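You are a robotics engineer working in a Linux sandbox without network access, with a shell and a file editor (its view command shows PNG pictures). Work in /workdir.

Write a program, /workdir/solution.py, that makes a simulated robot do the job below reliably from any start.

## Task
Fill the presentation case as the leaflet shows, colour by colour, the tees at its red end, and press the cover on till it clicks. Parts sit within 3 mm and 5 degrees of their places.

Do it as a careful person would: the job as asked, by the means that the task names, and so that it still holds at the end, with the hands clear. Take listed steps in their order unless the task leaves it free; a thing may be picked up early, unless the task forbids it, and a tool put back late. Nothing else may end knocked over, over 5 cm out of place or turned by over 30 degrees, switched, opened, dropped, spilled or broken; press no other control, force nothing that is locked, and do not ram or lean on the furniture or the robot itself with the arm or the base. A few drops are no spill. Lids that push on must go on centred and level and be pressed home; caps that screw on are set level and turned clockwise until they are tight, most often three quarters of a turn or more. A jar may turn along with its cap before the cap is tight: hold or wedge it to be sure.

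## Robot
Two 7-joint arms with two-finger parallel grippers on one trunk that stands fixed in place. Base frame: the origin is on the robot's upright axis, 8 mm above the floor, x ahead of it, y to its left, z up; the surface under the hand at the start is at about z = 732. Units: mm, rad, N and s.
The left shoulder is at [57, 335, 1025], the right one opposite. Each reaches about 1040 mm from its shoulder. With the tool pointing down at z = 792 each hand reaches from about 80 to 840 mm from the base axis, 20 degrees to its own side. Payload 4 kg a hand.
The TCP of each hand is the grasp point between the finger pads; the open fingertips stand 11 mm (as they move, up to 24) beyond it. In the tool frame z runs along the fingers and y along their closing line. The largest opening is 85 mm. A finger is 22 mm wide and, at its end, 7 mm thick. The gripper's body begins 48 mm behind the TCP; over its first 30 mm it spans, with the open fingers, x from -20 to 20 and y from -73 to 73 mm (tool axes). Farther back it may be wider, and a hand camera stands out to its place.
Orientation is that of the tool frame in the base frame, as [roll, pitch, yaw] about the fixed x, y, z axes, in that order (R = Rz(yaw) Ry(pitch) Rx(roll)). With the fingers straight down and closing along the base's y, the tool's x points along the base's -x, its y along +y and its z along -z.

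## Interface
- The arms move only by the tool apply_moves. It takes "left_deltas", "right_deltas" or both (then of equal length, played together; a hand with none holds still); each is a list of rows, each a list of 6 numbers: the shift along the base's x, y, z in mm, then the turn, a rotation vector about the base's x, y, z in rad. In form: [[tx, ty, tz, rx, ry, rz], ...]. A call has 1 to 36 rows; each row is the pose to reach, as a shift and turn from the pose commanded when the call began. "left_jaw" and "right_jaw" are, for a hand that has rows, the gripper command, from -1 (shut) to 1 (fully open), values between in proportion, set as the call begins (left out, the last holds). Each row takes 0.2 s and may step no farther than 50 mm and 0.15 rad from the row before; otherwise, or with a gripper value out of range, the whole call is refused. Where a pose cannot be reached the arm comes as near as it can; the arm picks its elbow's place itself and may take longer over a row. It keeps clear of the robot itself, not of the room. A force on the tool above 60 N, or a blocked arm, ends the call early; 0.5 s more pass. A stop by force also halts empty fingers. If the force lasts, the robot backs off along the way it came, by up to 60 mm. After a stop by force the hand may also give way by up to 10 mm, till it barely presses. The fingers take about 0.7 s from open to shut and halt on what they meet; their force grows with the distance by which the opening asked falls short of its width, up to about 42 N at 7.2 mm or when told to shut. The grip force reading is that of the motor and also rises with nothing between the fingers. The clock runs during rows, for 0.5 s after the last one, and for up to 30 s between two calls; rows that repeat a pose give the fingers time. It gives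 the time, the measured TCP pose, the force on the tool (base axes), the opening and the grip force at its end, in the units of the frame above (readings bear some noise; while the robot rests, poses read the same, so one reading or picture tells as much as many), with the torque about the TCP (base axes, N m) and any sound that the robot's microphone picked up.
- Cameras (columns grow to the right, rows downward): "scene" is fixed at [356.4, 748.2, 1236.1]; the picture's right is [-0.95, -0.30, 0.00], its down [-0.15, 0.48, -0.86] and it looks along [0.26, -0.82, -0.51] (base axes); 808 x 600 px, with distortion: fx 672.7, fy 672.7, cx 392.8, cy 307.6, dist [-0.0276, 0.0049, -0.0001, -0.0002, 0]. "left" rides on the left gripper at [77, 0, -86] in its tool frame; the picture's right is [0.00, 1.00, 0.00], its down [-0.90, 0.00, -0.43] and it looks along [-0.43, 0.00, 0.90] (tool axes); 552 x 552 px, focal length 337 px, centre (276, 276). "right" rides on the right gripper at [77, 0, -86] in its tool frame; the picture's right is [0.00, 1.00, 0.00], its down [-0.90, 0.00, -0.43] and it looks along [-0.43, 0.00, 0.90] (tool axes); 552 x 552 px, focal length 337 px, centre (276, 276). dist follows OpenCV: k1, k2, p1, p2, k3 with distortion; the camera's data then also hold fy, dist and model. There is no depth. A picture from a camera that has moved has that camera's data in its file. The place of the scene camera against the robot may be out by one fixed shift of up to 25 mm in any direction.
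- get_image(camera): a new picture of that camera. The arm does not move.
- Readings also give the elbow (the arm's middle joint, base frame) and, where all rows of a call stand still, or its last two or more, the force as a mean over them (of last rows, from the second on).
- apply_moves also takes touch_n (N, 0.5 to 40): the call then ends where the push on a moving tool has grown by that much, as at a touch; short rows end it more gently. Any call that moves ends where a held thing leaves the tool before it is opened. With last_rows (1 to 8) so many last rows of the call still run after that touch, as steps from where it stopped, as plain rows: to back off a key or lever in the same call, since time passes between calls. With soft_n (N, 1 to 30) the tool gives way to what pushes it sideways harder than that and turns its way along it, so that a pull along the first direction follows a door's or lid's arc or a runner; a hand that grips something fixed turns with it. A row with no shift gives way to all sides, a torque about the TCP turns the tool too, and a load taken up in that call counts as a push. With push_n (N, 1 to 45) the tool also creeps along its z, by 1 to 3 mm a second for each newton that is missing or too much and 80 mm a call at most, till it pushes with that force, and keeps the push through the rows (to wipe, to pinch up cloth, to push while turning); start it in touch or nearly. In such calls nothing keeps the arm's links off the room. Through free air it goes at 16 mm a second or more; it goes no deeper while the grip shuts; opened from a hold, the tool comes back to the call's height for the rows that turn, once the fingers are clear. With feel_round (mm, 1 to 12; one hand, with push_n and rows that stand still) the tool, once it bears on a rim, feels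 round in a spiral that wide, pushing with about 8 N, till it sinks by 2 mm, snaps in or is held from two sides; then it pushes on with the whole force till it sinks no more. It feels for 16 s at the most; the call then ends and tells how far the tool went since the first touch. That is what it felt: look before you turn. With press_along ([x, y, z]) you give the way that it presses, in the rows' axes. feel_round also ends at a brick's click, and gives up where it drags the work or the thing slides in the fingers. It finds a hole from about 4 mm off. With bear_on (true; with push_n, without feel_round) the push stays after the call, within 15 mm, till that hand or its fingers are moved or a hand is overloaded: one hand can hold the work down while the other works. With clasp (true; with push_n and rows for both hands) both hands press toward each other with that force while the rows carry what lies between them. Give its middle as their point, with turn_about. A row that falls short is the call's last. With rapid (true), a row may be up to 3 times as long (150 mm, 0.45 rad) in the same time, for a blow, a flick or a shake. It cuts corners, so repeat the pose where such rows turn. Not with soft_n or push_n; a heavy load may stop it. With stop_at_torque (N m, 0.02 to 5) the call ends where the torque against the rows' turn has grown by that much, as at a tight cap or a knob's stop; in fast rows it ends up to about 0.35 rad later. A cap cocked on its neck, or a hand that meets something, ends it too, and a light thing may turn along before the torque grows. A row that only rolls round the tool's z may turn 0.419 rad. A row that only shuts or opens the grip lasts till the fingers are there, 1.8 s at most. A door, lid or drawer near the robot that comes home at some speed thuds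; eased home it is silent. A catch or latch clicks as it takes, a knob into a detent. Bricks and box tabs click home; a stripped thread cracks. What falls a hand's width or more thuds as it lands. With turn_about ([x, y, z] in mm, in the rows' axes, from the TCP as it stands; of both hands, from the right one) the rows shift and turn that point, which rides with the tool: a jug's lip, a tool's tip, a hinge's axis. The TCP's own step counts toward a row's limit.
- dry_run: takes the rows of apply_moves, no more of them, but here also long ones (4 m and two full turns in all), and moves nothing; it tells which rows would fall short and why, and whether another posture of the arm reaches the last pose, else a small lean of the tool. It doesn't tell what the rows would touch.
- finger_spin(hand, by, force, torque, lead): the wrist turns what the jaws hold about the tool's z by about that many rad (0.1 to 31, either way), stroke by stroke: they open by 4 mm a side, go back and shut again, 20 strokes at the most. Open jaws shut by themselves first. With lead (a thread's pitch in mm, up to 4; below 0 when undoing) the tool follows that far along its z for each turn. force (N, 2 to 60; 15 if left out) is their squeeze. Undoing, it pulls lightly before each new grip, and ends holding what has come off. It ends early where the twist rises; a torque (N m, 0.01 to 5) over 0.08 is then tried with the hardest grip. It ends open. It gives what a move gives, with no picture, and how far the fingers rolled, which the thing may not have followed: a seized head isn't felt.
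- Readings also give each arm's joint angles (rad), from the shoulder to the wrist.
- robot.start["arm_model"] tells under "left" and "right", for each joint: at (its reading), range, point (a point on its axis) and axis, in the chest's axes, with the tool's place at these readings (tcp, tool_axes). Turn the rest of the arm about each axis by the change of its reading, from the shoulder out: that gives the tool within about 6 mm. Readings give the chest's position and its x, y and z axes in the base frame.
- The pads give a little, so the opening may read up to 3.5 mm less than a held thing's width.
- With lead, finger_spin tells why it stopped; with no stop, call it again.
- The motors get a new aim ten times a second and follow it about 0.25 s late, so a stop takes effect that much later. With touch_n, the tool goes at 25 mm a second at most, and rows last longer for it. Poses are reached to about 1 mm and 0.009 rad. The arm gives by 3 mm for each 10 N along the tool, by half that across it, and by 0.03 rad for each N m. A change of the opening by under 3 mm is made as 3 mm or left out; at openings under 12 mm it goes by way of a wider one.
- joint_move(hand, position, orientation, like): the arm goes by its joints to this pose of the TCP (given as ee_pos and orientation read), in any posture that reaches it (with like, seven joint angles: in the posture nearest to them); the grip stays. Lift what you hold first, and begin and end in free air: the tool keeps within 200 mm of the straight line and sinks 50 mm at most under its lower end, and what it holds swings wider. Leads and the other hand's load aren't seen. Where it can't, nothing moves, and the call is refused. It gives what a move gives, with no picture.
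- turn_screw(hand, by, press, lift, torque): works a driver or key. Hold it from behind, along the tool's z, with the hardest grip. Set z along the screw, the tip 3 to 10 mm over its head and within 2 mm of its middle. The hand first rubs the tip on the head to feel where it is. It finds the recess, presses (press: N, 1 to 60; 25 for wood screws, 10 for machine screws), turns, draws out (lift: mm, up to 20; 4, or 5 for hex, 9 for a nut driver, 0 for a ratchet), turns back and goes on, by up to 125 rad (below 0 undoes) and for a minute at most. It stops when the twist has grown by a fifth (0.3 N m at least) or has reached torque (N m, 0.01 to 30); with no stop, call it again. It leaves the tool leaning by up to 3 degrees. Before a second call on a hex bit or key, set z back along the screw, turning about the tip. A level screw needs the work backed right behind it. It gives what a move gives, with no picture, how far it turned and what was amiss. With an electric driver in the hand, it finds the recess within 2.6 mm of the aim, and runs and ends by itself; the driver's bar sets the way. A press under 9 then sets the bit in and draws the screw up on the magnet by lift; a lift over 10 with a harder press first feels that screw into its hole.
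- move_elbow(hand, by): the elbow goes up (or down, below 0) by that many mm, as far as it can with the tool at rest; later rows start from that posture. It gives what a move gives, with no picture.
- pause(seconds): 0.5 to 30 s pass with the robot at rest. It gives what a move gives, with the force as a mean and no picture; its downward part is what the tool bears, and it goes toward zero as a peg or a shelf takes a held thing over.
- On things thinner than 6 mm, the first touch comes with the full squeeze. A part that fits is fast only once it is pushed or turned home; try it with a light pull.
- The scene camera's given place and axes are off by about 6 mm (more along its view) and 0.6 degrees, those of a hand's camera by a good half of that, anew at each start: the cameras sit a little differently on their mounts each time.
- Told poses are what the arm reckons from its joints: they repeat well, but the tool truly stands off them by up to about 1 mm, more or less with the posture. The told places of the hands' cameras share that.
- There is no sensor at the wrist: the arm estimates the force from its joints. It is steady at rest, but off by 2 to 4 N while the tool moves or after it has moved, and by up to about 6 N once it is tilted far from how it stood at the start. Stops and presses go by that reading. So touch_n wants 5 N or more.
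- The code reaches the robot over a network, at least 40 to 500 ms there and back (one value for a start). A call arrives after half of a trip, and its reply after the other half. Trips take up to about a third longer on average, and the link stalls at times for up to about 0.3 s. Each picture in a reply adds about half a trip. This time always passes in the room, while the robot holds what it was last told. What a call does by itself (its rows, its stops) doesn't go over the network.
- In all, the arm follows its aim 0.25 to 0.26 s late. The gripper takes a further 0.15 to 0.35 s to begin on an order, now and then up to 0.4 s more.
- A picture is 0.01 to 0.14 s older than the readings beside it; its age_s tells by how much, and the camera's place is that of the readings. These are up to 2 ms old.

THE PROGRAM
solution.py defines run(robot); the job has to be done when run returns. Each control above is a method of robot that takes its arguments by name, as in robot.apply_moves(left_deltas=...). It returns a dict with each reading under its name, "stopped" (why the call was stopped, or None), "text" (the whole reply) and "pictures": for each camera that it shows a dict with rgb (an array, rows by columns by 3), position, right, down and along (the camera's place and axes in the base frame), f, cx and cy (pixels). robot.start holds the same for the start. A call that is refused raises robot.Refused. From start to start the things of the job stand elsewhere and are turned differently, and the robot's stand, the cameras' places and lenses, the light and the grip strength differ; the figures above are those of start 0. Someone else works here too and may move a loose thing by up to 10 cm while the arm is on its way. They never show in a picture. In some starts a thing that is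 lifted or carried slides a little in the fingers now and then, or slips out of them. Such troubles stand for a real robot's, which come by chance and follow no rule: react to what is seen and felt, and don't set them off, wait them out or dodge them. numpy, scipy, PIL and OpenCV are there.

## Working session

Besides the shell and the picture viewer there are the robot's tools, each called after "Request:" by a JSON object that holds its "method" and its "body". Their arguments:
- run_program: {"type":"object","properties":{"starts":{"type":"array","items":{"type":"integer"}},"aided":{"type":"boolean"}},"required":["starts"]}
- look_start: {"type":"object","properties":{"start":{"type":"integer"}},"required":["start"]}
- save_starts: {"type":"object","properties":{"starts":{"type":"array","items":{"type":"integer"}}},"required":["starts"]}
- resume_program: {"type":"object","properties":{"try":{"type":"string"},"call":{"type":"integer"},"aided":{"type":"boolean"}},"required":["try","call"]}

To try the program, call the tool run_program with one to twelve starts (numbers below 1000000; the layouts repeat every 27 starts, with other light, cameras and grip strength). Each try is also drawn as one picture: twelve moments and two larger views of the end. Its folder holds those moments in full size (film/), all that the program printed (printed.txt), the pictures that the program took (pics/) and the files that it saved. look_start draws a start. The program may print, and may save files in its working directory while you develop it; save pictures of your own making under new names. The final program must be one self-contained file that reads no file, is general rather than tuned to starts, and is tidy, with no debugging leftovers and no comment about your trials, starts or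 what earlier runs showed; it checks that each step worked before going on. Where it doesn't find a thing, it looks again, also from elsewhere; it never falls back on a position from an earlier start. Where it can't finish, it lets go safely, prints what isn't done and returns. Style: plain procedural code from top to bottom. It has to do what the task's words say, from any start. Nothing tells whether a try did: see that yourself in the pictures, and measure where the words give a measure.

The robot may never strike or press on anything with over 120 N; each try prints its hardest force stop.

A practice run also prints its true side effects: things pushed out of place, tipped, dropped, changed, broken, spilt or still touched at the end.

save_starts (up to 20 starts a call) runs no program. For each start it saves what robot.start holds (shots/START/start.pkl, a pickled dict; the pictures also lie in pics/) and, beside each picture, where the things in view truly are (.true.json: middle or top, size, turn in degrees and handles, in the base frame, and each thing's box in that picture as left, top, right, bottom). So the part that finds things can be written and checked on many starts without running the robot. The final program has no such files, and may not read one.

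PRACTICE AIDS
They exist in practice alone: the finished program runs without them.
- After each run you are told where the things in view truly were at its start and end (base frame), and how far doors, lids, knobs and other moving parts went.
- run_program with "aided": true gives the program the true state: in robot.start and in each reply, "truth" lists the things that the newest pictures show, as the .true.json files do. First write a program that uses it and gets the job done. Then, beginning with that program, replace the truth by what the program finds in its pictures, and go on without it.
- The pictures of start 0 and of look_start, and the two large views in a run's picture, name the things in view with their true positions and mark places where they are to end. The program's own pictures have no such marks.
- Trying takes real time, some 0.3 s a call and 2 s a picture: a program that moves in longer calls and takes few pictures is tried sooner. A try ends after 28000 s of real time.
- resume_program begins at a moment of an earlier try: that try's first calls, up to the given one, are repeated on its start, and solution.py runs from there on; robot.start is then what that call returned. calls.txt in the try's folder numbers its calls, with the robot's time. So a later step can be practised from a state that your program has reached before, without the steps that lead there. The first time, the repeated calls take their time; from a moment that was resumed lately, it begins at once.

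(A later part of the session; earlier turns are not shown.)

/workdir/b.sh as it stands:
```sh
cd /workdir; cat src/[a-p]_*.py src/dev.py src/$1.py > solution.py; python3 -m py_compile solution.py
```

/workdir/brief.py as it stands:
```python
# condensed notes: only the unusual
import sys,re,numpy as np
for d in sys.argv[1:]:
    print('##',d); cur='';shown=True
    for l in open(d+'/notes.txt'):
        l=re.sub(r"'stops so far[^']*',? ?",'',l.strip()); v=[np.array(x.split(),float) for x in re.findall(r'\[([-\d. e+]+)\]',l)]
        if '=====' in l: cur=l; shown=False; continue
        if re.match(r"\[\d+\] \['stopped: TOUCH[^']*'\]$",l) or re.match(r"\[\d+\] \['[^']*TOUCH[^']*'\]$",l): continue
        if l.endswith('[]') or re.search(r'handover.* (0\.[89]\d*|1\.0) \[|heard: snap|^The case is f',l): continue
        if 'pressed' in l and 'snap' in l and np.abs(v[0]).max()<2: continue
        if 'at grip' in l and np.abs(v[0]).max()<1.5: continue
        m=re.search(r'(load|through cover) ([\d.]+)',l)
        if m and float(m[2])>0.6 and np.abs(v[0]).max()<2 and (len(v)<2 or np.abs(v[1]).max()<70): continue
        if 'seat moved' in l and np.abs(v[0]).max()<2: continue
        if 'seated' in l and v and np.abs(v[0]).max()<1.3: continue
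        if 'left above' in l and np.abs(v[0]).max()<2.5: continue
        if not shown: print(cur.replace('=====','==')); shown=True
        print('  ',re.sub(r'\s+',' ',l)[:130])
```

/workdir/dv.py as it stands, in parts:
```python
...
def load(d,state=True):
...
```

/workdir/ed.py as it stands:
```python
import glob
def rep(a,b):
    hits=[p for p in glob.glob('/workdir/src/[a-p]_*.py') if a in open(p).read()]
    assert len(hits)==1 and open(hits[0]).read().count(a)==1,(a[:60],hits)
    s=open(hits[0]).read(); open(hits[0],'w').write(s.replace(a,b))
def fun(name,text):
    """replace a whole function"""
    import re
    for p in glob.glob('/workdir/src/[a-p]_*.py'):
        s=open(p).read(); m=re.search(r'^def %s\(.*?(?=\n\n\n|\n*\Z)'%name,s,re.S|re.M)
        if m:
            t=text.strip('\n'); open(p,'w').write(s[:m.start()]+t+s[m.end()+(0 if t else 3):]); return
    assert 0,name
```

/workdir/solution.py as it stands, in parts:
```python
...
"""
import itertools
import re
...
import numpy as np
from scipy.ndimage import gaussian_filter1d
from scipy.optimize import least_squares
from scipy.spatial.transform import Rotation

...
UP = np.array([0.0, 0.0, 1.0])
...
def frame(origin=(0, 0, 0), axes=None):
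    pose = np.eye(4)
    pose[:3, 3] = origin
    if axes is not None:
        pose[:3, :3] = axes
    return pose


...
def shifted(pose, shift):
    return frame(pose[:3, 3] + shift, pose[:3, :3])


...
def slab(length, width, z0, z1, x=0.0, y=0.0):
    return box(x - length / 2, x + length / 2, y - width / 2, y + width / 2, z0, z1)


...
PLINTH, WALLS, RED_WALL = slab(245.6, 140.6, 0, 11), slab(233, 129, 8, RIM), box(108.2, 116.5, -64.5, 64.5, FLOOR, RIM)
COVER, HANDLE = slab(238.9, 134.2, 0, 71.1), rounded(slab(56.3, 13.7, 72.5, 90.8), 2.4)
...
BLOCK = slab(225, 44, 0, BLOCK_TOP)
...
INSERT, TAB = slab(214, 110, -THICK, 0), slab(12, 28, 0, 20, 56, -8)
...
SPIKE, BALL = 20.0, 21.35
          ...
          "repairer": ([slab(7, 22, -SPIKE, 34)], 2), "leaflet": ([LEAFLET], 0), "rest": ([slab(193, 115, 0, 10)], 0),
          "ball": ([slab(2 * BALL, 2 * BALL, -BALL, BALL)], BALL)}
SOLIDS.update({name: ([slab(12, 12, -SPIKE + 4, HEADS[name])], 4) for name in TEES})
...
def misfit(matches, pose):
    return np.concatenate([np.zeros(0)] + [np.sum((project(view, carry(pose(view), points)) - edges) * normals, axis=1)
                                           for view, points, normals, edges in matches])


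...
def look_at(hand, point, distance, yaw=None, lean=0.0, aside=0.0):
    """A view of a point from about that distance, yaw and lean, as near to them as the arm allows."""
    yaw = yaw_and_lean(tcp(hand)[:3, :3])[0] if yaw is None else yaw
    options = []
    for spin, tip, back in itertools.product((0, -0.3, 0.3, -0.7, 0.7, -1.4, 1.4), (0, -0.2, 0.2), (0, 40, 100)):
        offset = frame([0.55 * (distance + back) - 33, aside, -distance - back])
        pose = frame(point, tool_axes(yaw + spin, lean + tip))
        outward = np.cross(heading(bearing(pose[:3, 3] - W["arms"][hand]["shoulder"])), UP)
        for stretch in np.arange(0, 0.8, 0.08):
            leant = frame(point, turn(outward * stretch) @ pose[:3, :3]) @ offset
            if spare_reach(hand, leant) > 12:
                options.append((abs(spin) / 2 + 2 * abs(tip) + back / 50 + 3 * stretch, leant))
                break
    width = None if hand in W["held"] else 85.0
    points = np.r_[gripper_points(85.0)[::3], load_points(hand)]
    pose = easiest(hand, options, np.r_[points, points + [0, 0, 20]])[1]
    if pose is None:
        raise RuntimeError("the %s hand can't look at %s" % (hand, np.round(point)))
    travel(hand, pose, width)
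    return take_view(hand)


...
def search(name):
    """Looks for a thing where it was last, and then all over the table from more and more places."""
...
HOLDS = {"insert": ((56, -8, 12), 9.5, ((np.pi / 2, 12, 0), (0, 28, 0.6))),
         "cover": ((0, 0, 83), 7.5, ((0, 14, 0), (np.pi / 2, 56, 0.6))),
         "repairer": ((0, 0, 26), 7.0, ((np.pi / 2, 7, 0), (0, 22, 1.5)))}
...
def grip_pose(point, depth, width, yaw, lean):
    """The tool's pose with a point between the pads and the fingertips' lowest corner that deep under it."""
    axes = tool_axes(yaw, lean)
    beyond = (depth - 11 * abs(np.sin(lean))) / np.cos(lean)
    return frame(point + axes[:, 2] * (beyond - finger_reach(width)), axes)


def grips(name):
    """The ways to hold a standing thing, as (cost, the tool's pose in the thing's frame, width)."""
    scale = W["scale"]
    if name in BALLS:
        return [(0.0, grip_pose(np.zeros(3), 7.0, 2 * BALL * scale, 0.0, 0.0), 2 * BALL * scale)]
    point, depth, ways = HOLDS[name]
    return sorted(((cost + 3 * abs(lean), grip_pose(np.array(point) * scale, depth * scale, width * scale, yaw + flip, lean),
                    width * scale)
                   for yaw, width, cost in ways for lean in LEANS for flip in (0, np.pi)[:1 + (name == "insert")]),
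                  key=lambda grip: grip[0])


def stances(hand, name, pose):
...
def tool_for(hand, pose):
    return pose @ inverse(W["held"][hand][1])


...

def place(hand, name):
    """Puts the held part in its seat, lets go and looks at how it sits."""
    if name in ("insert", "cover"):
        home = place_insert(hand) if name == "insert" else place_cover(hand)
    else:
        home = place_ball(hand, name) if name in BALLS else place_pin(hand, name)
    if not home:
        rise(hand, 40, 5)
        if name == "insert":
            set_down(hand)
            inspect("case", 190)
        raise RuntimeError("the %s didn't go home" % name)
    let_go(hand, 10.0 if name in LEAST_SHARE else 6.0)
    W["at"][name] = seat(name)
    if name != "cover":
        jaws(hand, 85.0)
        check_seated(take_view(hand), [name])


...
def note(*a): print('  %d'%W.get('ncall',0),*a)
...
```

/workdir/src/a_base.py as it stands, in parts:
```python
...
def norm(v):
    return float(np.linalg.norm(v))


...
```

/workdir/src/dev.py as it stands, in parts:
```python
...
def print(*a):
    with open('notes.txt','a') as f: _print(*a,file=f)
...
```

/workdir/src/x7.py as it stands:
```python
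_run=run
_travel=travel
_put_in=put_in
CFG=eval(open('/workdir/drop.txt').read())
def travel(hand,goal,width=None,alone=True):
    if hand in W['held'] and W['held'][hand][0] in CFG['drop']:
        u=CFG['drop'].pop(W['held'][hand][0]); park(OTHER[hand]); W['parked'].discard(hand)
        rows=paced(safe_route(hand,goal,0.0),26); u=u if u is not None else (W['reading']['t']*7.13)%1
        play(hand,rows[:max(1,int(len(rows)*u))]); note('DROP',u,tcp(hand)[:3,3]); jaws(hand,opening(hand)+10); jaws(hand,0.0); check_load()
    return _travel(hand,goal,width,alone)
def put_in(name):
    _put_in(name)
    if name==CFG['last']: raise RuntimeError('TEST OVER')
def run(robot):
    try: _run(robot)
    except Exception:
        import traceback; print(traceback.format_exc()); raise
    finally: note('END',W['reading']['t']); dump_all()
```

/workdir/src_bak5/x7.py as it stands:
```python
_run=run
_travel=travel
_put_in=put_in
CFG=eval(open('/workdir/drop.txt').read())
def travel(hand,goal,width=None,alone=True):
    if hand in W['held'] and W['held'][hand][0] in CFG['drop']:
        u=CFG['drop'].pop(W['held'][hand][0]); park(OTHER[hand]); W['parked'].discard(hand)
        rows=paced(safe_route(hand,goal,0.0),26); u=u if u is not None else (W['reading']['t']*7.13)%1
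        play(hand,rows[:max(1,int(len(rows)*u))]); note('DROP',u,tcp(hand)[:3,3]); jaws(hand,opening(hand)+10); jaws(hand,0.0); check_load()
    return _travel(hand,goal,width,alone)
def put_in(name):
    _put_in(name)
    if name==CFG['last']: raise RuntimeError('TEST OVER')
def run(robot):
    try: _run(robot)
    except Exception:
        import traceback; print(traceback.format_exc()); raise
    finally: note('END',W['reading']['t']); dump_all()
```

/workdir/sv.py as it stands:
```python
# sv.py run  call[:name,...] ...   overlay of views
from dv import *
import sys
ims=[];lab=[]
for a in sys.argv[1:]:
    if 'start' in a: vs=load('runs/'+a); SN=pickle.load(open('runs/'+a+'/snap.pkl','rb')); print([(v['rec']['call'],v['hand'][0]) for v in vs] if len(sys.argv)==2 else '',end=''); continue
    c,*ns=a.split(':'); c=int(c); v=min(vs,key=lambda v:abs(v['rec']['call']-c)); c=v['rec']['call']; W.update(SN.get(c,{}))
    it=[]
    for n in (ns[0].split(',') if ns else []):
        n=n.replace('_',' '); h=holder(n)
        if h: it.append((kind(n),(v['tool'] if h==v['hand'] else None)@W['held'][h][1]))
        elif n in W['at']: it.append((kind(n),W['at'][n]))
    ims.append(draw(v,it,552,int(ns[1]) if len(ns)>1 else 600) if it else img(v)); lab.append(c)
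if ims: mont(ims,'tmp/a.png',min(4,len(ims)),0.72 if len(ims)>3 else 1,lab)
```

```bash
cd /workdir && cat > tmp/y.py <<'E'
import pickle,glob,numpy as np
# every slip: time since closing, since lift
for d in sorted(glob.glob('runs/0[12]?_*')):
    try: L=pickle.load(open(d+'/log.pkl','rb'))
    except Exception: continue
    L=[x for x in L if 'left_ee_pos' in x[3]]
    for i,(n,name,a,r) in enumerate(L):
        if 'left the tool' in (r['stopped'] or ''):
            h='left' if '(left' in r['stopped'] else 'right'
            js=[j for j in range(i) if L[j][2].get(h+'_jaw')==-1]
            if js:
                j=js[-1]; P=np.array([x[3][h+'_ee_pos'] for x in L[j:i+1]])
                print(d[5:],n,h,'w',L[j][3][h+'_grip_width'],'dt %.1f'%(r['t']-L[j][3]['t']),'path %.0f'%np.linalg.norm(np.diff(P,axis=0),axis=1).sum(),'dz %.0f'%(P[-1,2]-P[0,2]))
E
python3 tmp/y.py
```

```text
010_start9 235 right w 12.9 dt 1.8 path 27 dz 27
013_start0 231 left w 11.7 dt 12.2 path 161 dz 94
013_start0 316 right w 13.5 dt 42.0 path 2817 dz 175
013_start4 327 right w 13.9 dt 234.4 path 13386 dz 105
016_start4 33 left w 11.9 dt 4.8 path 177 dz 87
018_start4 238 right w 5.3 dt 11.2 path 372 dz 54
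019_start14 33 left w 11.5 dt 4.1 path 94 dz 86
019_start20 228 right w 4.7 dt 5.1 path 187 dz 86
019_start20 238 right w 4.3 dt 1.5 path 23 dz 23
021_start23 189 right w 4.7 dt 4.2 path 92 dz 86
021_start23 211 left w 11.5 dt 12.4 path 110 dz 39
027_start102 191 right w 5.1 dt 5.8 path 91 dz 85
027_start110 71 right w 7.3 dt 4.7 path 201 dz 80
027_start110 81 right w 21.9 dt 4.7 path 113 dz 109
028_start115 197 left w 41.9 dt 103.0 path 1802 dz 50
028_start131 244 right w 13.6 dt 2.1 path 26 dz 26
029_start115 221 left w 4.8 dt 12.6 path 430 dz 82
029_start125 40 left w 11.2 dt 5.3 path 237 dz 102
029_start134 42 left w 11.2 dt 4.2 path 117 dz 102
029_start134 217 right w 4.8 dt 1.6 path 24 dz 24
029_start134 293 left w 4.8 dt 12.7 path 327 dz 82
029_start136 286 right w 14.0 dt 2.0 path 26 dz 26
029_start138 40 left w 11.2 dt 4.3 path 162 dz 102
```

```bash
cd /workdir && sed -i 's/safe_route(hand,goal,0.0)/safe_route(hand,goal,np.r_[gripper_points(opening(hand))[::3],load_points(hand)])/' src/x7.py && echo "{'drop':{'repairer':0.85,'yellow tee':0.85},'last':'none'}" > drop.txt && sh b.sh x7
```

```text
(no output)
```

Request:
{"method": "run_program", "body": {"starts": [117,123,126,135], "aided": true}}

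```text
start 117: the program ran to its end; ended at 595 s after 220 calls; force stops 0; side effects: none; picture: runs/030_start117/film.png
truly, at the start (base frame, mm): presentation case middle [617.0, 39.0, 755.0], turned 171.0 degrees; green insert middle [460.0, 305.0, 760.0], turned -6.0 degrees; white lake ball middle [780.0, 305.0, 766.0], turned 62.0 degrees; yellow lake ball middle [729.0, 381.0, 766.0], turned 62.0 degrees; white lake ball middle [705.0, 253.0, 766.0], turned 61.0 degrees; orange lake ball middle [717.0, 317.0, 766.0], turned 62.0 degrees; pink lake ball middle [768.0, 241.0, 766.0], turned 63.0 degrees; orange lake ball middle [792.0, 369.0, 766.0], turned 60.0 degrees; pitch mark repairer middle [766.0, -100.0, 769.0], turned -110.0 degrees; red castle tee middle [723.0, -216.0, 762.0], turned -110.0 degrees; blue castle tee middle [751.0, -140.0, 765.0], turned -110.0 degrees; yellow castle tee middle [709.0, -255.0, 768.0], turned -110.0 degrees; pink castle tee middle [737.0, -178.0, 770.0], turned -110.0 degrees; clear cover middle [561.0, -233.0, 783.0], turned -86.0 degrees; ball rest middle [749.0, 311.0, 745.0], turned -100.0 degrees
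truly, at the end (base frame, mm): presentation case middle [617.0, 39.0, 755.0], turned 171.0 degrees; green insert middle [617.0, 39.0, 771.0], turned 171.0 degrees; white lake ball middle [780.0, 305.0, 766.0], turned 62.0 degrees; white lake ball middle [705.0, 253.0, 766.0], turned 61.0 degrees; pink lake ball middle [768.0, 241.0, 766.0], turned 63.0 degrees; pitch mark repairer middle [558.0, -32.0, 763.0], turned -14.0 degrees; red castle tee middle [723.0, -216.0, 762.0], turned -110.0 degrees; blue castle tee middle [751.0, -140.0, 765.0], turned -110.0 degrees; yellow castle tee middle [709.0, -255.0, 768.0], turned -110.0 degrees; pink castle tee middle [737.0, -178.0, 770.0], turned -110.0 degrees; clear cover middle [561.0, -233.0, 783.0], turned -86.0 degrees

start 123: the program ran to its end; ended at 900 s after 354 calls; force stops 0; side effects: none; picture: runs/030_start123/film.png
truly, at the start (base frame, mm): presentation case middle [544.0, -26.0, 751.0], turned -158.0 degrees; green insert middle [476.0, 257.0, 757.0], turned 97.0 degrees; white lake ball middle [761.0, 213.0, 763.0], turned 77.0 degrees; yellow lake ball middle [688.0, 272.0, 763.0], turned 72.0 degrees; white lake ball middle [700.0, 142.0, 763.0], turned 82.0 degrees; orange lake ball middle [694.0, 207.0, 763.0], turned 77.0 degrees; pink lake ball middle [767.0, 148.0, 763.0], turned 81.0 degrees; orange lake ball middle [755.0, 278.0, 763.0], turned 73.0 degrees; pitch mark repairer middle [774.0, -204.0, 767.0], turned -82.0 degrees; red castle tee middle [716.0, -261.0, 743.0], turned 0.0 degrees; blue castle tee middle [763.0, -103.0, 743.0], turned -140.0 degrees; yellow castle tee middle [798.0, -371.0, 765.0], turned -82.0 degrees; pink castle tee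 middle [786.0, -288.0, 768.0], turned -82.0 degrees; clear cover middle [530.0, -302.0, 780.0], turned -128.0 degrees; tee block middle [786.0, -288.0, 749.0], turned -82.0 degrees; ball rest middle [727.0, 210.0, 742.0], turned -85.0 degrees
truly, at the end (base frame, mm): presentation case middle [543.0, -24.0, 751.0], turned -159.0 degrees; green insert middle [543.0, -24.0, 769.0], turned -159.0 degrees; white lake ball middle [533.0, -56.0, 782.0], turned 29.0 degrees; yellow lake ball middle [577.0, -38.0, 782.0], turned 22.0 degrees; white lake ball middle [621.0, -21.0, 782.0], turned 3.0 degrees; orange lake ball middle [603.0, 27.0, 782.0], turned 47.0 degrees; pink lake ball middle [558.0, 10.0, 782.0], turned 133.0 degrees; orange lake ball middle [514.0, -8.0, 782.0], turned -136.0 degrees; pitch mark repairer middle [506.0, -77.0, 776.0], turned 21.0 degrees; red castle tee middle [455.0, -17.0, 769.0], turned 41.0 degrees; blue castle tee middle [463.0, -42.0, 771.0], turned 111.0 degrees; yellow castle tee middle [472.0, -64.0, 774.0], turned -107.0 degrees; pink castle tee middle [482.0, -88.0, 777.0], turned -18.0 degrees; clear cover middle [543.0, -24.0, 792.0], turned -159.0 degrees

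start 126: the program ran to its end; ended at 710 s after 324 calls; force stops 0; side effects: none; picture: runs/030_start126/film.png
truly, at the start (base frame, mm): presentation case middle [510.0, -105.0, 758.0], turned -32.0 degrees; green insert middle [438.0, 159.0, 763.0], turned 21.0 degrees; white lake ball middle [721.0, 279.0, 770.0], turned 65.0 degrees; yellow lake ball middle [661.0, 352.0, 770.0], turned 62.0 degrees; white lake ball middle [645.0, 223.0, 770.0], turned 68.0 degrees; orange lake ball middle [653.0, 287.0, 770.0], turned 65.0 degrees; pink lake ball middle [712.0, 214.0, 770.0], turned 67.0 degrees; orange lake ball middle [729.0, 343.0, 770.0], turned 63.0 degrees; pitch mark repairer middle [702.0, -217.0, 773.0], turned -83.0 degrees; red castle tee middle [791.0, -186.0, 749.0], turned -17.0 degrees; blue castle tee middle [756.0, -137.0, 749.0], turned -105.0 degrees; yellow castle tee middle [721.0, -380.0, 771.0], turned -83.0 degrees; pink castle tee middle [712.0, -299.0, 773.0], turned -83.0 degrees; clear cover middle [562.0, -364.0, 786.0], turned -178.0 degrees; ball rest middle [687.0, 283.0, 749.0], turned -97.0 degrees; tee block middle [712.0, -299.0, 755.0], turned -83.0 degrees
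truly, at the end (base frame, mm): presentation case middle [514.0, -104.0, 758.0], turned -31.0 degrees; green insert middle [514.0, -104.0, 774.0], turned -31.0 degrees; white lake ball middle [544.0, -92.0, 788.0], turned -6.0 degrees; yellow lake ball middle [504.0, -69.0, 788.0], turned 23.0 degrees; white lake ball middle [464.0, -45.0, 788.0], turned 37.0 degrees; orange lake ball middle [439.0, -88.0, 788.0], turned -166.0 degrees; pink lake ball middle [479.0, -112.0, 788.0], turned 68.0 degrees; orange lake ball middle [519.0, -135.0, 788.0], turned 24.0 degrees; pitch mark repairer middle [576.0, -100.0, 782.0], turned -30.0 degrees; red castle tee middle [563.0, -174.0, 774.0], turned 149.0 degrees; blue castle tee middle [574.0, -154.0, 777.0], turned 60.0 degrees; yellow castle tee middle [587.0, -132.0, 780.0], turned -92.0 degrees; pink castle tee middle [599.0, -113.0, 783.0], turned -67.0 degrees; clear cover middle [514.0, -104.0, 797.0], turned -31.0 degrees; ball rest middle [687.0, 283.0, 749.0], turned -98.0 degrees

start 135: the program ran to its end; ended at 681 s after 311 calls; force stops 0; side effects: none; picture: runs/030_start135/film.png
truly, at the start (base frame, mm): presentation case middle [502.0, -27.0, 747.0], turned -76.0 degrees; green insert middle [507.0, 278.0, 752.0], turned -84.0 degrees; white lake ball middle [734.0, 282.0, 759.0], turned 87.0 degrees; yellow lake ball middle [657.0, 328.0, 759.0], turned 86.0 degrees; white lake ball middle [689.0, 205.0, 759.0], turned 87.0 degrees; orange lake ball middle [673.0, 266.0, 759.0], turned 87.0 degrees; pink lake ball middle [750.0, 220.0, 759.0], turned 84.0 degrees; orange lake ball middle [718.0, 344.0, 759.0], turned 89.0 degrees; pitch mark repairer middle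 [739.0, -124.0, 762.0], turned -78.0 degrees; red castle tee middle [672.0, -226.0, 738.0], turned 151.0 degrees; blue castle tee middle [679.0, -167.0, 738.0], turned -112.0 degrees; yellow castle tee middle [775.0, -292.0, 760.0], turned -78.0 degrees; pink castle tee middle [758.0, -209.0, 763.0], turned -78.0 degrees; clear cover middle [497.0, -330.0, 776.0], turned -121.0 degrees; ball rest middle [703.0, 274.0, 737.0], turned -76.0 degrees; tee block middle [757.0, -209.0, 744.0], turned -78.0 degrees
truly, at the end (base frame, mm): presentation case middle [502.0, -28.0, 747.0], turned -76.0 degrees; green insert middle [503.0, -26.0, 764.0], turned -76.0 degrees; white lake ball middle [734.0, 282.0, 759.0], turned 87.0 degrees; yellow lake ball middle [657.0, 328.0, 759.0], turned 86.0 degrees; white lake ball middle [689.0, 205.0, 759.0], turned 87.0 degrees; orange lake ball middle [673.0, 266.0, 759.0], turned 87.0 degrees; pink lake ball middle [750.0, 220.0, 759.0], turned 84.0 degrees; orange lake ball middle [718.0, 344.0, 759.0], turned 89.0 degrees; pitch mark repairer middle [635.0, -56.0, 743.0], turned -76.0 degrees; red castle tee middle [672.0, -226.0, 738.0], turned 151.0 degrees; blue castle tee middle [679.0, -167.0, 738.0], turned -112.0 degrees; yellow castle tee middle [775.0, -292.0, 760.0], turned -78.0 degrees; pink castle tee middle [758.0, -209.0, 763.0], turned -78.0 degrees; clear cover middle [497.0, -330.0, 776.0], turned -121.0 degrees
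```

```bash
cd /workdir && sh b.sh x5 && ./py brief.py runs/030_* | grep -v "END\|== cover\| load \|left above" | cut -c1-110 | uniq -c | head -60; for s in 117 135; do grep DROP runs/030_start$s/notes.txt; done
```

```text
      1 ## runs/030_start117
      1 69 == repairer 154.8
      1    76 DROP 0.85 [568.4 3.7 905. ]
      1    Trying again: the repairer has left the fingers
      7    Trying again: the repairer was not seen under the hand
      1    Giving up: the repairer could not be put in its place
      1    Not in place: repairer, yellow ball 2, white ball 1, white ball 3, pink ball 5, orange ball 4, orange ball 
      1 ## runs/030_start123
      1 69 == repairer 153.5
      1    76 DROP 0.85 [518.6 -87.1 902.1]
      1    Trying again: the repairer has left the fingers
      1 202 == pink tee 481.1
      1 250 == yellow tee 609.7
      1    258 DROP 0.85 [501.7 -93.7 897.3]
      1    Trying again: the yellow tee has left the fingers
      1 ## runs/030_start126
      1 32 == insert 62.1
      1    52 seated insert [-1.38 -1.01 -0.41]
      1 69 == repairer 127.2
      1    76 DROP 0.85 [ 572.1 -101.7 892.5]
      1    Trying again: the repairer has left the fingers
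      1 142 == orange ball 4 277.8
      1 173 == pink tee 348.5
      1 189 == blue tee 385.8
      1 224 == yellow tee 465.0
      1    232 DROP 0.85 [ 595.7 -158.7 899.6]
      1    Trying again: the yellow tee has left the fingers
      1 268 == red tee 575.4
      1    286 handover [555. 75. 818.14] 0.78 [ 0.05 -0.08 -0.27] [ 0. -0.03 0. ]
      1 ## runs/030_start135
      1 32 == insert 75.2
      1    69 seated insert [-1.58 0.47 -0.35]
      1 69 == repairer 146.7
      1    76 DROP 0.85 [562.6 -73.9 895.6]
      1    Trying again: the repairer has left the fingers
      7    Trying again: the repairer is nowhere to be seen
      1    Giving up: the repairer could not be put in its place
      1    Not in place: repairer, yellow ball 2, white ball 1, white ball 3, pink ball 5, orange ball 4, orange ball 
  76 DROP 0.85 [568.4   3.7 905. ]
  76 DROP 0.85 [562.6 -73.9 895.6]
```

```bash
cd /workdir && ./py sv.py 030_start117 78:repairer 81:repairer 86:repairer 90:repairer 030_start135 78 81 84 87
```

```text
(no output)
```

View /workdir/tmp/a.png

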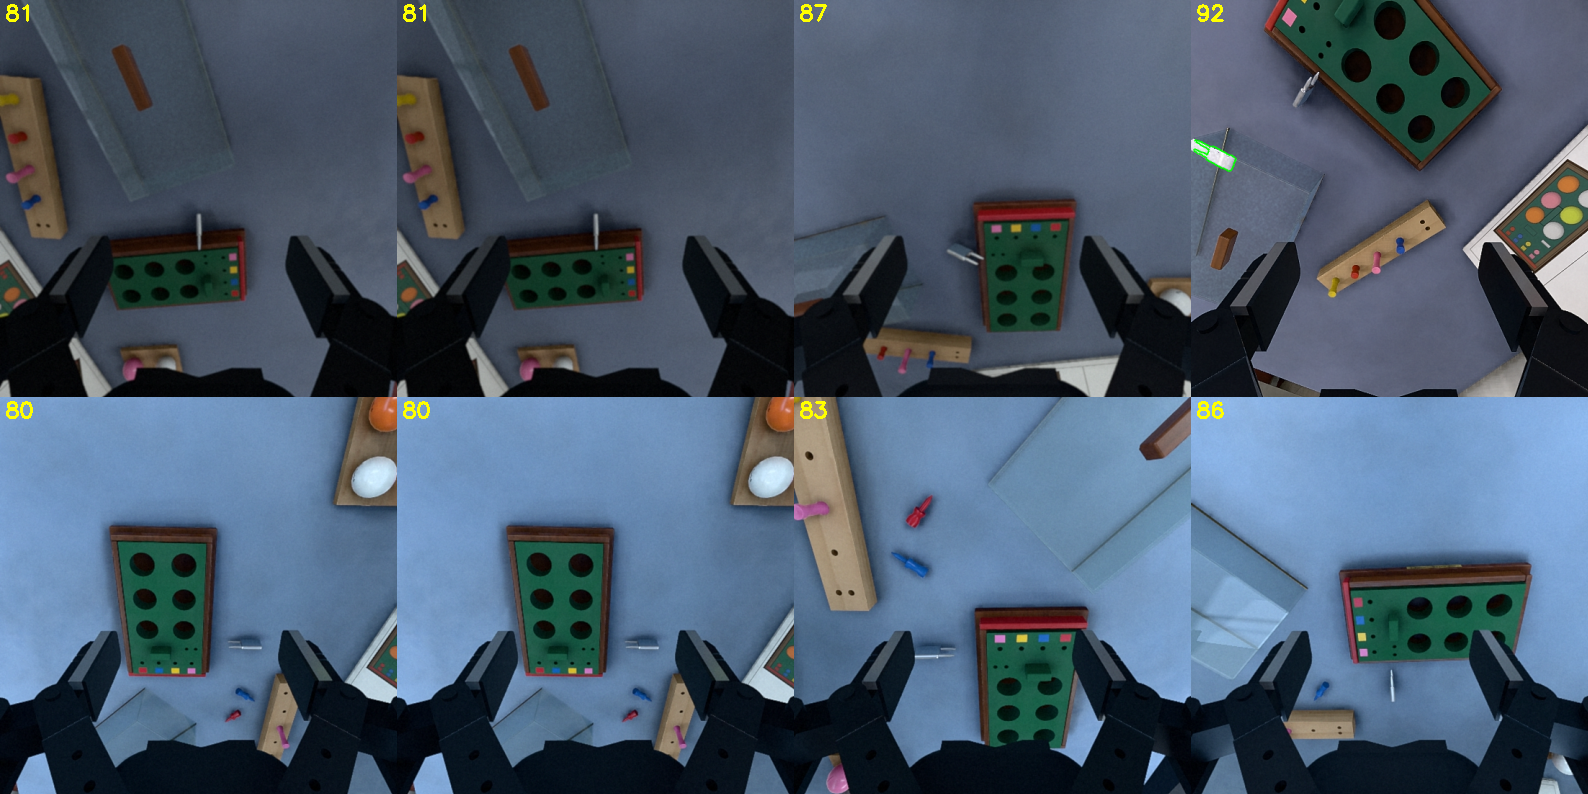

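```bash
cd /workdir && cat > clean.sh <<'E'
cd /workdir; cat src/[a-p]_*.py | grep -v '^ *note(' | python3 -c "
import sys,re
s=sys.stdin.read()
s=re.sub(r'\n+(# -{20,})',r'\n\n\n\1',s); s=re.sub(r'\n{4,}',r'\n\n\n',s)
open('solution.py','w').write(s.rstrip()+'\n')"; python3 -m py_compile solution.py
E
sh clean.sh; wc solution.py; awk 'length>120 {print FILENAME": "FNR": "length": "$0}' solution.py; python3 -m pyflakes solution.py 2>&1 | head -3; cat > tmp/lint.py <<'E'
import ast,re,builtins,collections
s=open('/workdir/solution.py').read(); t=ast.parse(s)
loads=collections.Counter(n.id for n in ast.walk(t) if isinstance(n,ast.Name) and isinstance(n.ctx,ast.Load))
top=[n.name for n in t.body if isinstance(n,ast.FunctionDef)]
consts=[x.id for n in t.body if isinstance(n,ast.Assign) for tg in n.targets for x in ast.walk(tg) if isinstance(x,ast.Name)]
print('unused',[n for n in top+consts if not loads[n]],'dups',[n for n,c in collections.Counter(top+consts).items() if c>1])
known=set(top+consts+dir(builtins)+['np','cv2','re','itertools','Rotation','least_squares','gaussian_filter1d'])
for f in t.body:
    if isinstance(f,ast.FunctionDef):
        st={n.id for n in ast.walk(f) if isinstance(n,ast.Name) and isinstance(n.ctx,ast.Store)}|{a.arg for a in ast.walk(f) if isinstance(a,ast.arg)}|{n.name for n in ast.walk(f) if isinstance(n,ast.FunctionDef) and n is not f}
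        ld={n.id for n in ast.walk(f) if isinstance(n,ast.Name) and isinstance(n.ctx,ast.Load)}
        u=st-ld-{'_'}; sh=st&set(top); un=ld-st-known
        if u or sh or un: print(f.name,'unused',u,'shadows',sh,'undefined',un)
print(re.findall(r'[^\n]\n\n?def \w+',re.sub(r'# -{20,}.*\n\ndef','\n\n\ndef',s)))
E
python3 tmp/lint.py; grep -n "^ *#\|  # " solution.py | grep -v -- "-----"| cut -c1-150
```

```text
 1899 11198 84823 solution.py
solution.py: 356: 137: SOLIDS = {"insert": ([INSERT, TAB], 0), "case": ([PLINTH, WALLS], 0), "cover": ([COVER, slab(56, 14, 73, 91)], 0), "block": ([BLOCK], 0),
solution.py: 762: 121:     strain = np.maximum([abs(angles[6]) - 2.5, abs(angles[5]) - 1.7, 0.3 - abs(angles[5]), (9 - spare[2]) / 10], 0).sum()
solution.py: 861: 122:             ends = (np.abs(np.abs(local[..., 0]) - half[0] - 2 * border) < border / 2) & (np.abs(local[..., 1]) < half[1])
solution.py: 1176: 125:         errors = [misfit([match], lambda _: shifted(pose, wobble)) for match, wobble in zip(matches, wobbles.reshape(-1, 3))]
solution.py: 1353: 125:     return sorted(((cost + 3 * abs(lean), grip_pose(np.array(point) * scale, depth * scale, width * scale, yaw + flip, lean),
solution.py: 1557: 123:         for flip, lean, roll in itertools.product((0, np.pi), LEANS, (0, 0.08, -0.08, 0.16, -0.16) if width < 6 else (0,)):
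solution.py: 1725: 123:         return tool_for(hand, target @ frame(corner + outward * side * out + UP * (rim + height), tipped) @ frame(-corner))
python3.13: No module named pyflakes
unused ['wrap'] dups []
posture unused set() shadows {'lower'} undefined set()
paced unused set() shadows {'run', 'place'} undefined set()
outline unused set() shadows {'run', 'place'} undefined set()
unwind unused set() shadows set() undefined {'refusal'}
pose_cost unused set() shadows {'rise'} undefined set()
survey unused set() shadows {'spot'} undefined set()
oblongs unused set() shadows {'place'} undefined set()
resting_heights unused set() shadows {'rise'} undefined set()
find_large unused set() shadows {'place'} undefined set()
resting_places unused set() shadows {'place'} undefined set()
find_balls unused set() shadows {'place'} undefined set()
lying_guesses unused set() shadows {'place'} undefined set()
seat unused set() shadows {'place'} undefined set()
find unused set() shadows {'place'} undefined set()
search unused set() shadows {'place'} undefined set()
set_down unused set() shadows {'place'} undefined set()
pinch_pose unused set() shadows {'place'} undefined set()
plan_lying unused set() shadows {'place'} undefined set()
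plan_handover unused set() shadows {'place'} undefined set()
put_in unused set() shadows set() undefined {'trouble'}
calibrate_with_retries unused set() shadows set() undefined {'trouble'}
clear_hands unused set() shadows set() undefined {'trouble'}
run unused set() shadows set() undefined {'trouble'}
['.\n\ndef box']
19:# What the program knows in this run: the robot, its readings and the things found.
286:# A shape is a list of convex pieces, each a cloud of corner points, at nominal size.
287:# The whole set is scaled by one factor, which is measured on the insert.
314:# Case, cover and tee block have their origin under their middle, with x along their length.
315:# The case's x points to its red end.
322:# The insert's origin is the middle of its top; x points to the tee end.
332:# Tees and repairer have their origin at the shoulder, with z up to the head.
342:# The leaflet's origin is the middle of its foot; z runs up its sloping face.
345:# What the cameras look for: per thing, the shapes that show in each colour ("edge": by any edge at all).
355:# What stands in the way of hands and cameras: per kind, boxes and the radius of their edges.
603:# name: middle hue and spread in degrees, least saturation, least brightness
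804:# Where the left hand goes to look over its half of the table: a first round and a second one.
807:# How the large things show from above: colour, length, width and height of the patch.
848:        # Its print counts neither for it nor against it.
860:            # Its paper goes on behind the foot; the free ends tell it from a wall.
1082:    # A shadow may have the same colour, but it is darker.
1191:# The balls' colours, pocket by pocket, and the leaflet's order of work; within a step, the tightest place comes early.
1329:HOVER = 60.0  # how far above a grip the hand stops to look
1330:CAMERA = frame([77, 0, -86])  # where a hand's camera sits in its tool frame
1331:SPARE = 11.0  # how much wider than a thing the fingers open to take it
1333:# Per thing: the point held, how far below it the fingertips go, and each way to close: yaw, width, cost.
1472:    # A tee is too slim to show its distance well, so that is kept unless the tee has clearly moved.
1530:    # End to end: a pad that is set too far aside to meet the point still meets the collar.
1541:    # Leaning fingers reach deepest at one corner, and must not lean on a tee's collar.
1572:    search("cover")  # the hands will be working below its top
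1675:    known, W["at"] = W["at"], {}  # so that the balls don't count as hiding themselves
1686:        # In some grips the insert hides all of the case; then the touch on its rim has to tell.
```

```bash
cd /workdir && cat > tmp/e.py <<'E'
from ed import *
import re,glob
def infun(name,pairs):
    for p in glob.glob('/workdir/src/[a-p]_*.py'):
        s=open(p).read(); m=re.search(r'^def %s\(.*?(?=\n\n\n|\n*\Z)'%name,s,re.S|re.M)
        if m:
            t=m[0]
            for a,b in pairs: t=re.sub(r'\b%s\b'%a,b,t)
            open(p,'w').write(s[:m.start()]+t+s[m.end():]); return
    assert 0
fun('wrap','')
infun('posture',[('lower','fore')]); infun('paced',[('run','total')]); infun('outline',[('run','total')])
infun('pose_cost',[('rise','up')]); infun('survey',[('spot','point')]); infun('resting_heights',[('rise','step'),('rises','steps')])
rep('def place(hand, name):','def set_in(hand, name):'); rep('                place(hand, name)','                set_in(hand, name)')
rep('''SOLIDS = {"insert": ([INSERT, TAB], 0), "case": ([PLINTH, WALLS], 0), "cover": ([COVER, slab(56, 14, 73, 91)], 0), "block": ([BLOCK], 0),
''','''SOLIDS = {"insert": ([INSERT, TAB], 0), "case": ([PLINTH, WALLS], 0), "cover": ([COVER, slab(56, 14, 73, 91)], 0),
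''')
rep('''          "ball": ([slab(2 * BALL, 2 * BALL, -BALL, BALL)], BALL)}''','''          "block": ([BLOCK], 0), "ball": ([slab(2 * BALL, 2 * BALL, -BALL, BALL)], BALL)}''')
rep('''    strain = np.maximum([abs(angles[6]) - 2.5, abs(angles[5]) - 1.7, 0.3 - abs(angles[5]), (9 - spare[2]) / 10], 0).sum()
''','''    bend, roll = np.abs(angles[5:])
    strain = np.maximum([roll - 2.5, bend - 1.7, 0.3 - bend, (9 - spare[2]) / 10], 0).sum()
''')
rep('''            ends = (np.abs(np.abs(local[..., 0]) - half[0] - 2 * border) < border / 2) & (np.abs(local[..., 1]) < half[1])
''','''            past = np.abs(local) - half
            ends = (np.abs(past[..., 0] - 2 * border) < border / 2) & (past[..., 1] < 0)
''')
rep('''        errors = [misfit([match], lambda _: shifted(pose, wobble)) for match, wobble in zip(matches, wobbles.reshape(-1, 3))]
''','''        errors = [misfit([match], lambda _: shifted(pose, wobble))
                  for match, wobble in zip(matches, wobbles.reshape(-1, 3))]
''')
rep('''    point, depth, ways = HOLDS[name]
    return sorted(((cost + 3 * abs(lean), grip_pose(np.array(point) * scale, depth * scale, width * scale, yaw + flip, lean),
                    width * scale)
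                   for yaw, width, cost in ways for lean in LEANS for flip in (0, np.pi)[:1 + (name == "insert")]),
                  key=lambda grip: grip[0])
''','''    point, depth, ways = HOLDS[name]
    options = []
    for (yaw, width, cost), lean, flip in itertools.product(ways, LEANS, (0, np.pi) if name == "insert" else (0,)):
        pose = grip_pose(np.array(point) * scale, depth * scale, width * scale, yaw + flip, lean)
        options.append((cost + 3 * abs(lean), pose, width * scale))
    return sorted(options, key=lambda option: option[0])
''')
rep('''        options = []
        for flip, lean, roll in itertools.product((0, np.pi), LEANS, (0, 0.08, -0.08, 0.16, -0.16) if width < 6 else (0,)):
''','''        rolls = (0, 0.08, -0.08, 0.16, -0.16) if width < 6 else (0,)
        options = []
        for flip, lean, roll in itertools.product((0, np.pi), LEANS, rolls):
''')
rep('''        return tool_for(hand, target @ frame(corner + outward * side * out + UP * (rim + height), tipped) @ frame(-corner))
''','''        point = corner + outward * side * out + UP * (rim + height)
        return tool_for(hand, target @ frame(point, tipped) @ frame(-corner))
''')
E
./py tmp/e.py && sh clean.sh && python3 tmp/lint.py | grep -v "'trouble'\|refusal"; awk 'length>120 {print FNR": "length": "$0}' solution.py; ls tmp | grep -i leaf; ls *.py | tr '\n' ' '
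```

```text
unused ['run'] dups []
['.\n\ndef box']
brief.py dv.py ed.py fin.py fin2.py lg.py lib0.py mont.py sl.py solution.py sv.py t1.py t10.py t11.py t12.py t13.py t14.py t15.py t16.py t17.py t18.py t2.py t3.py t4.py t5.py t6.py t7.py t8.py t9.py tr.py track.py 
```

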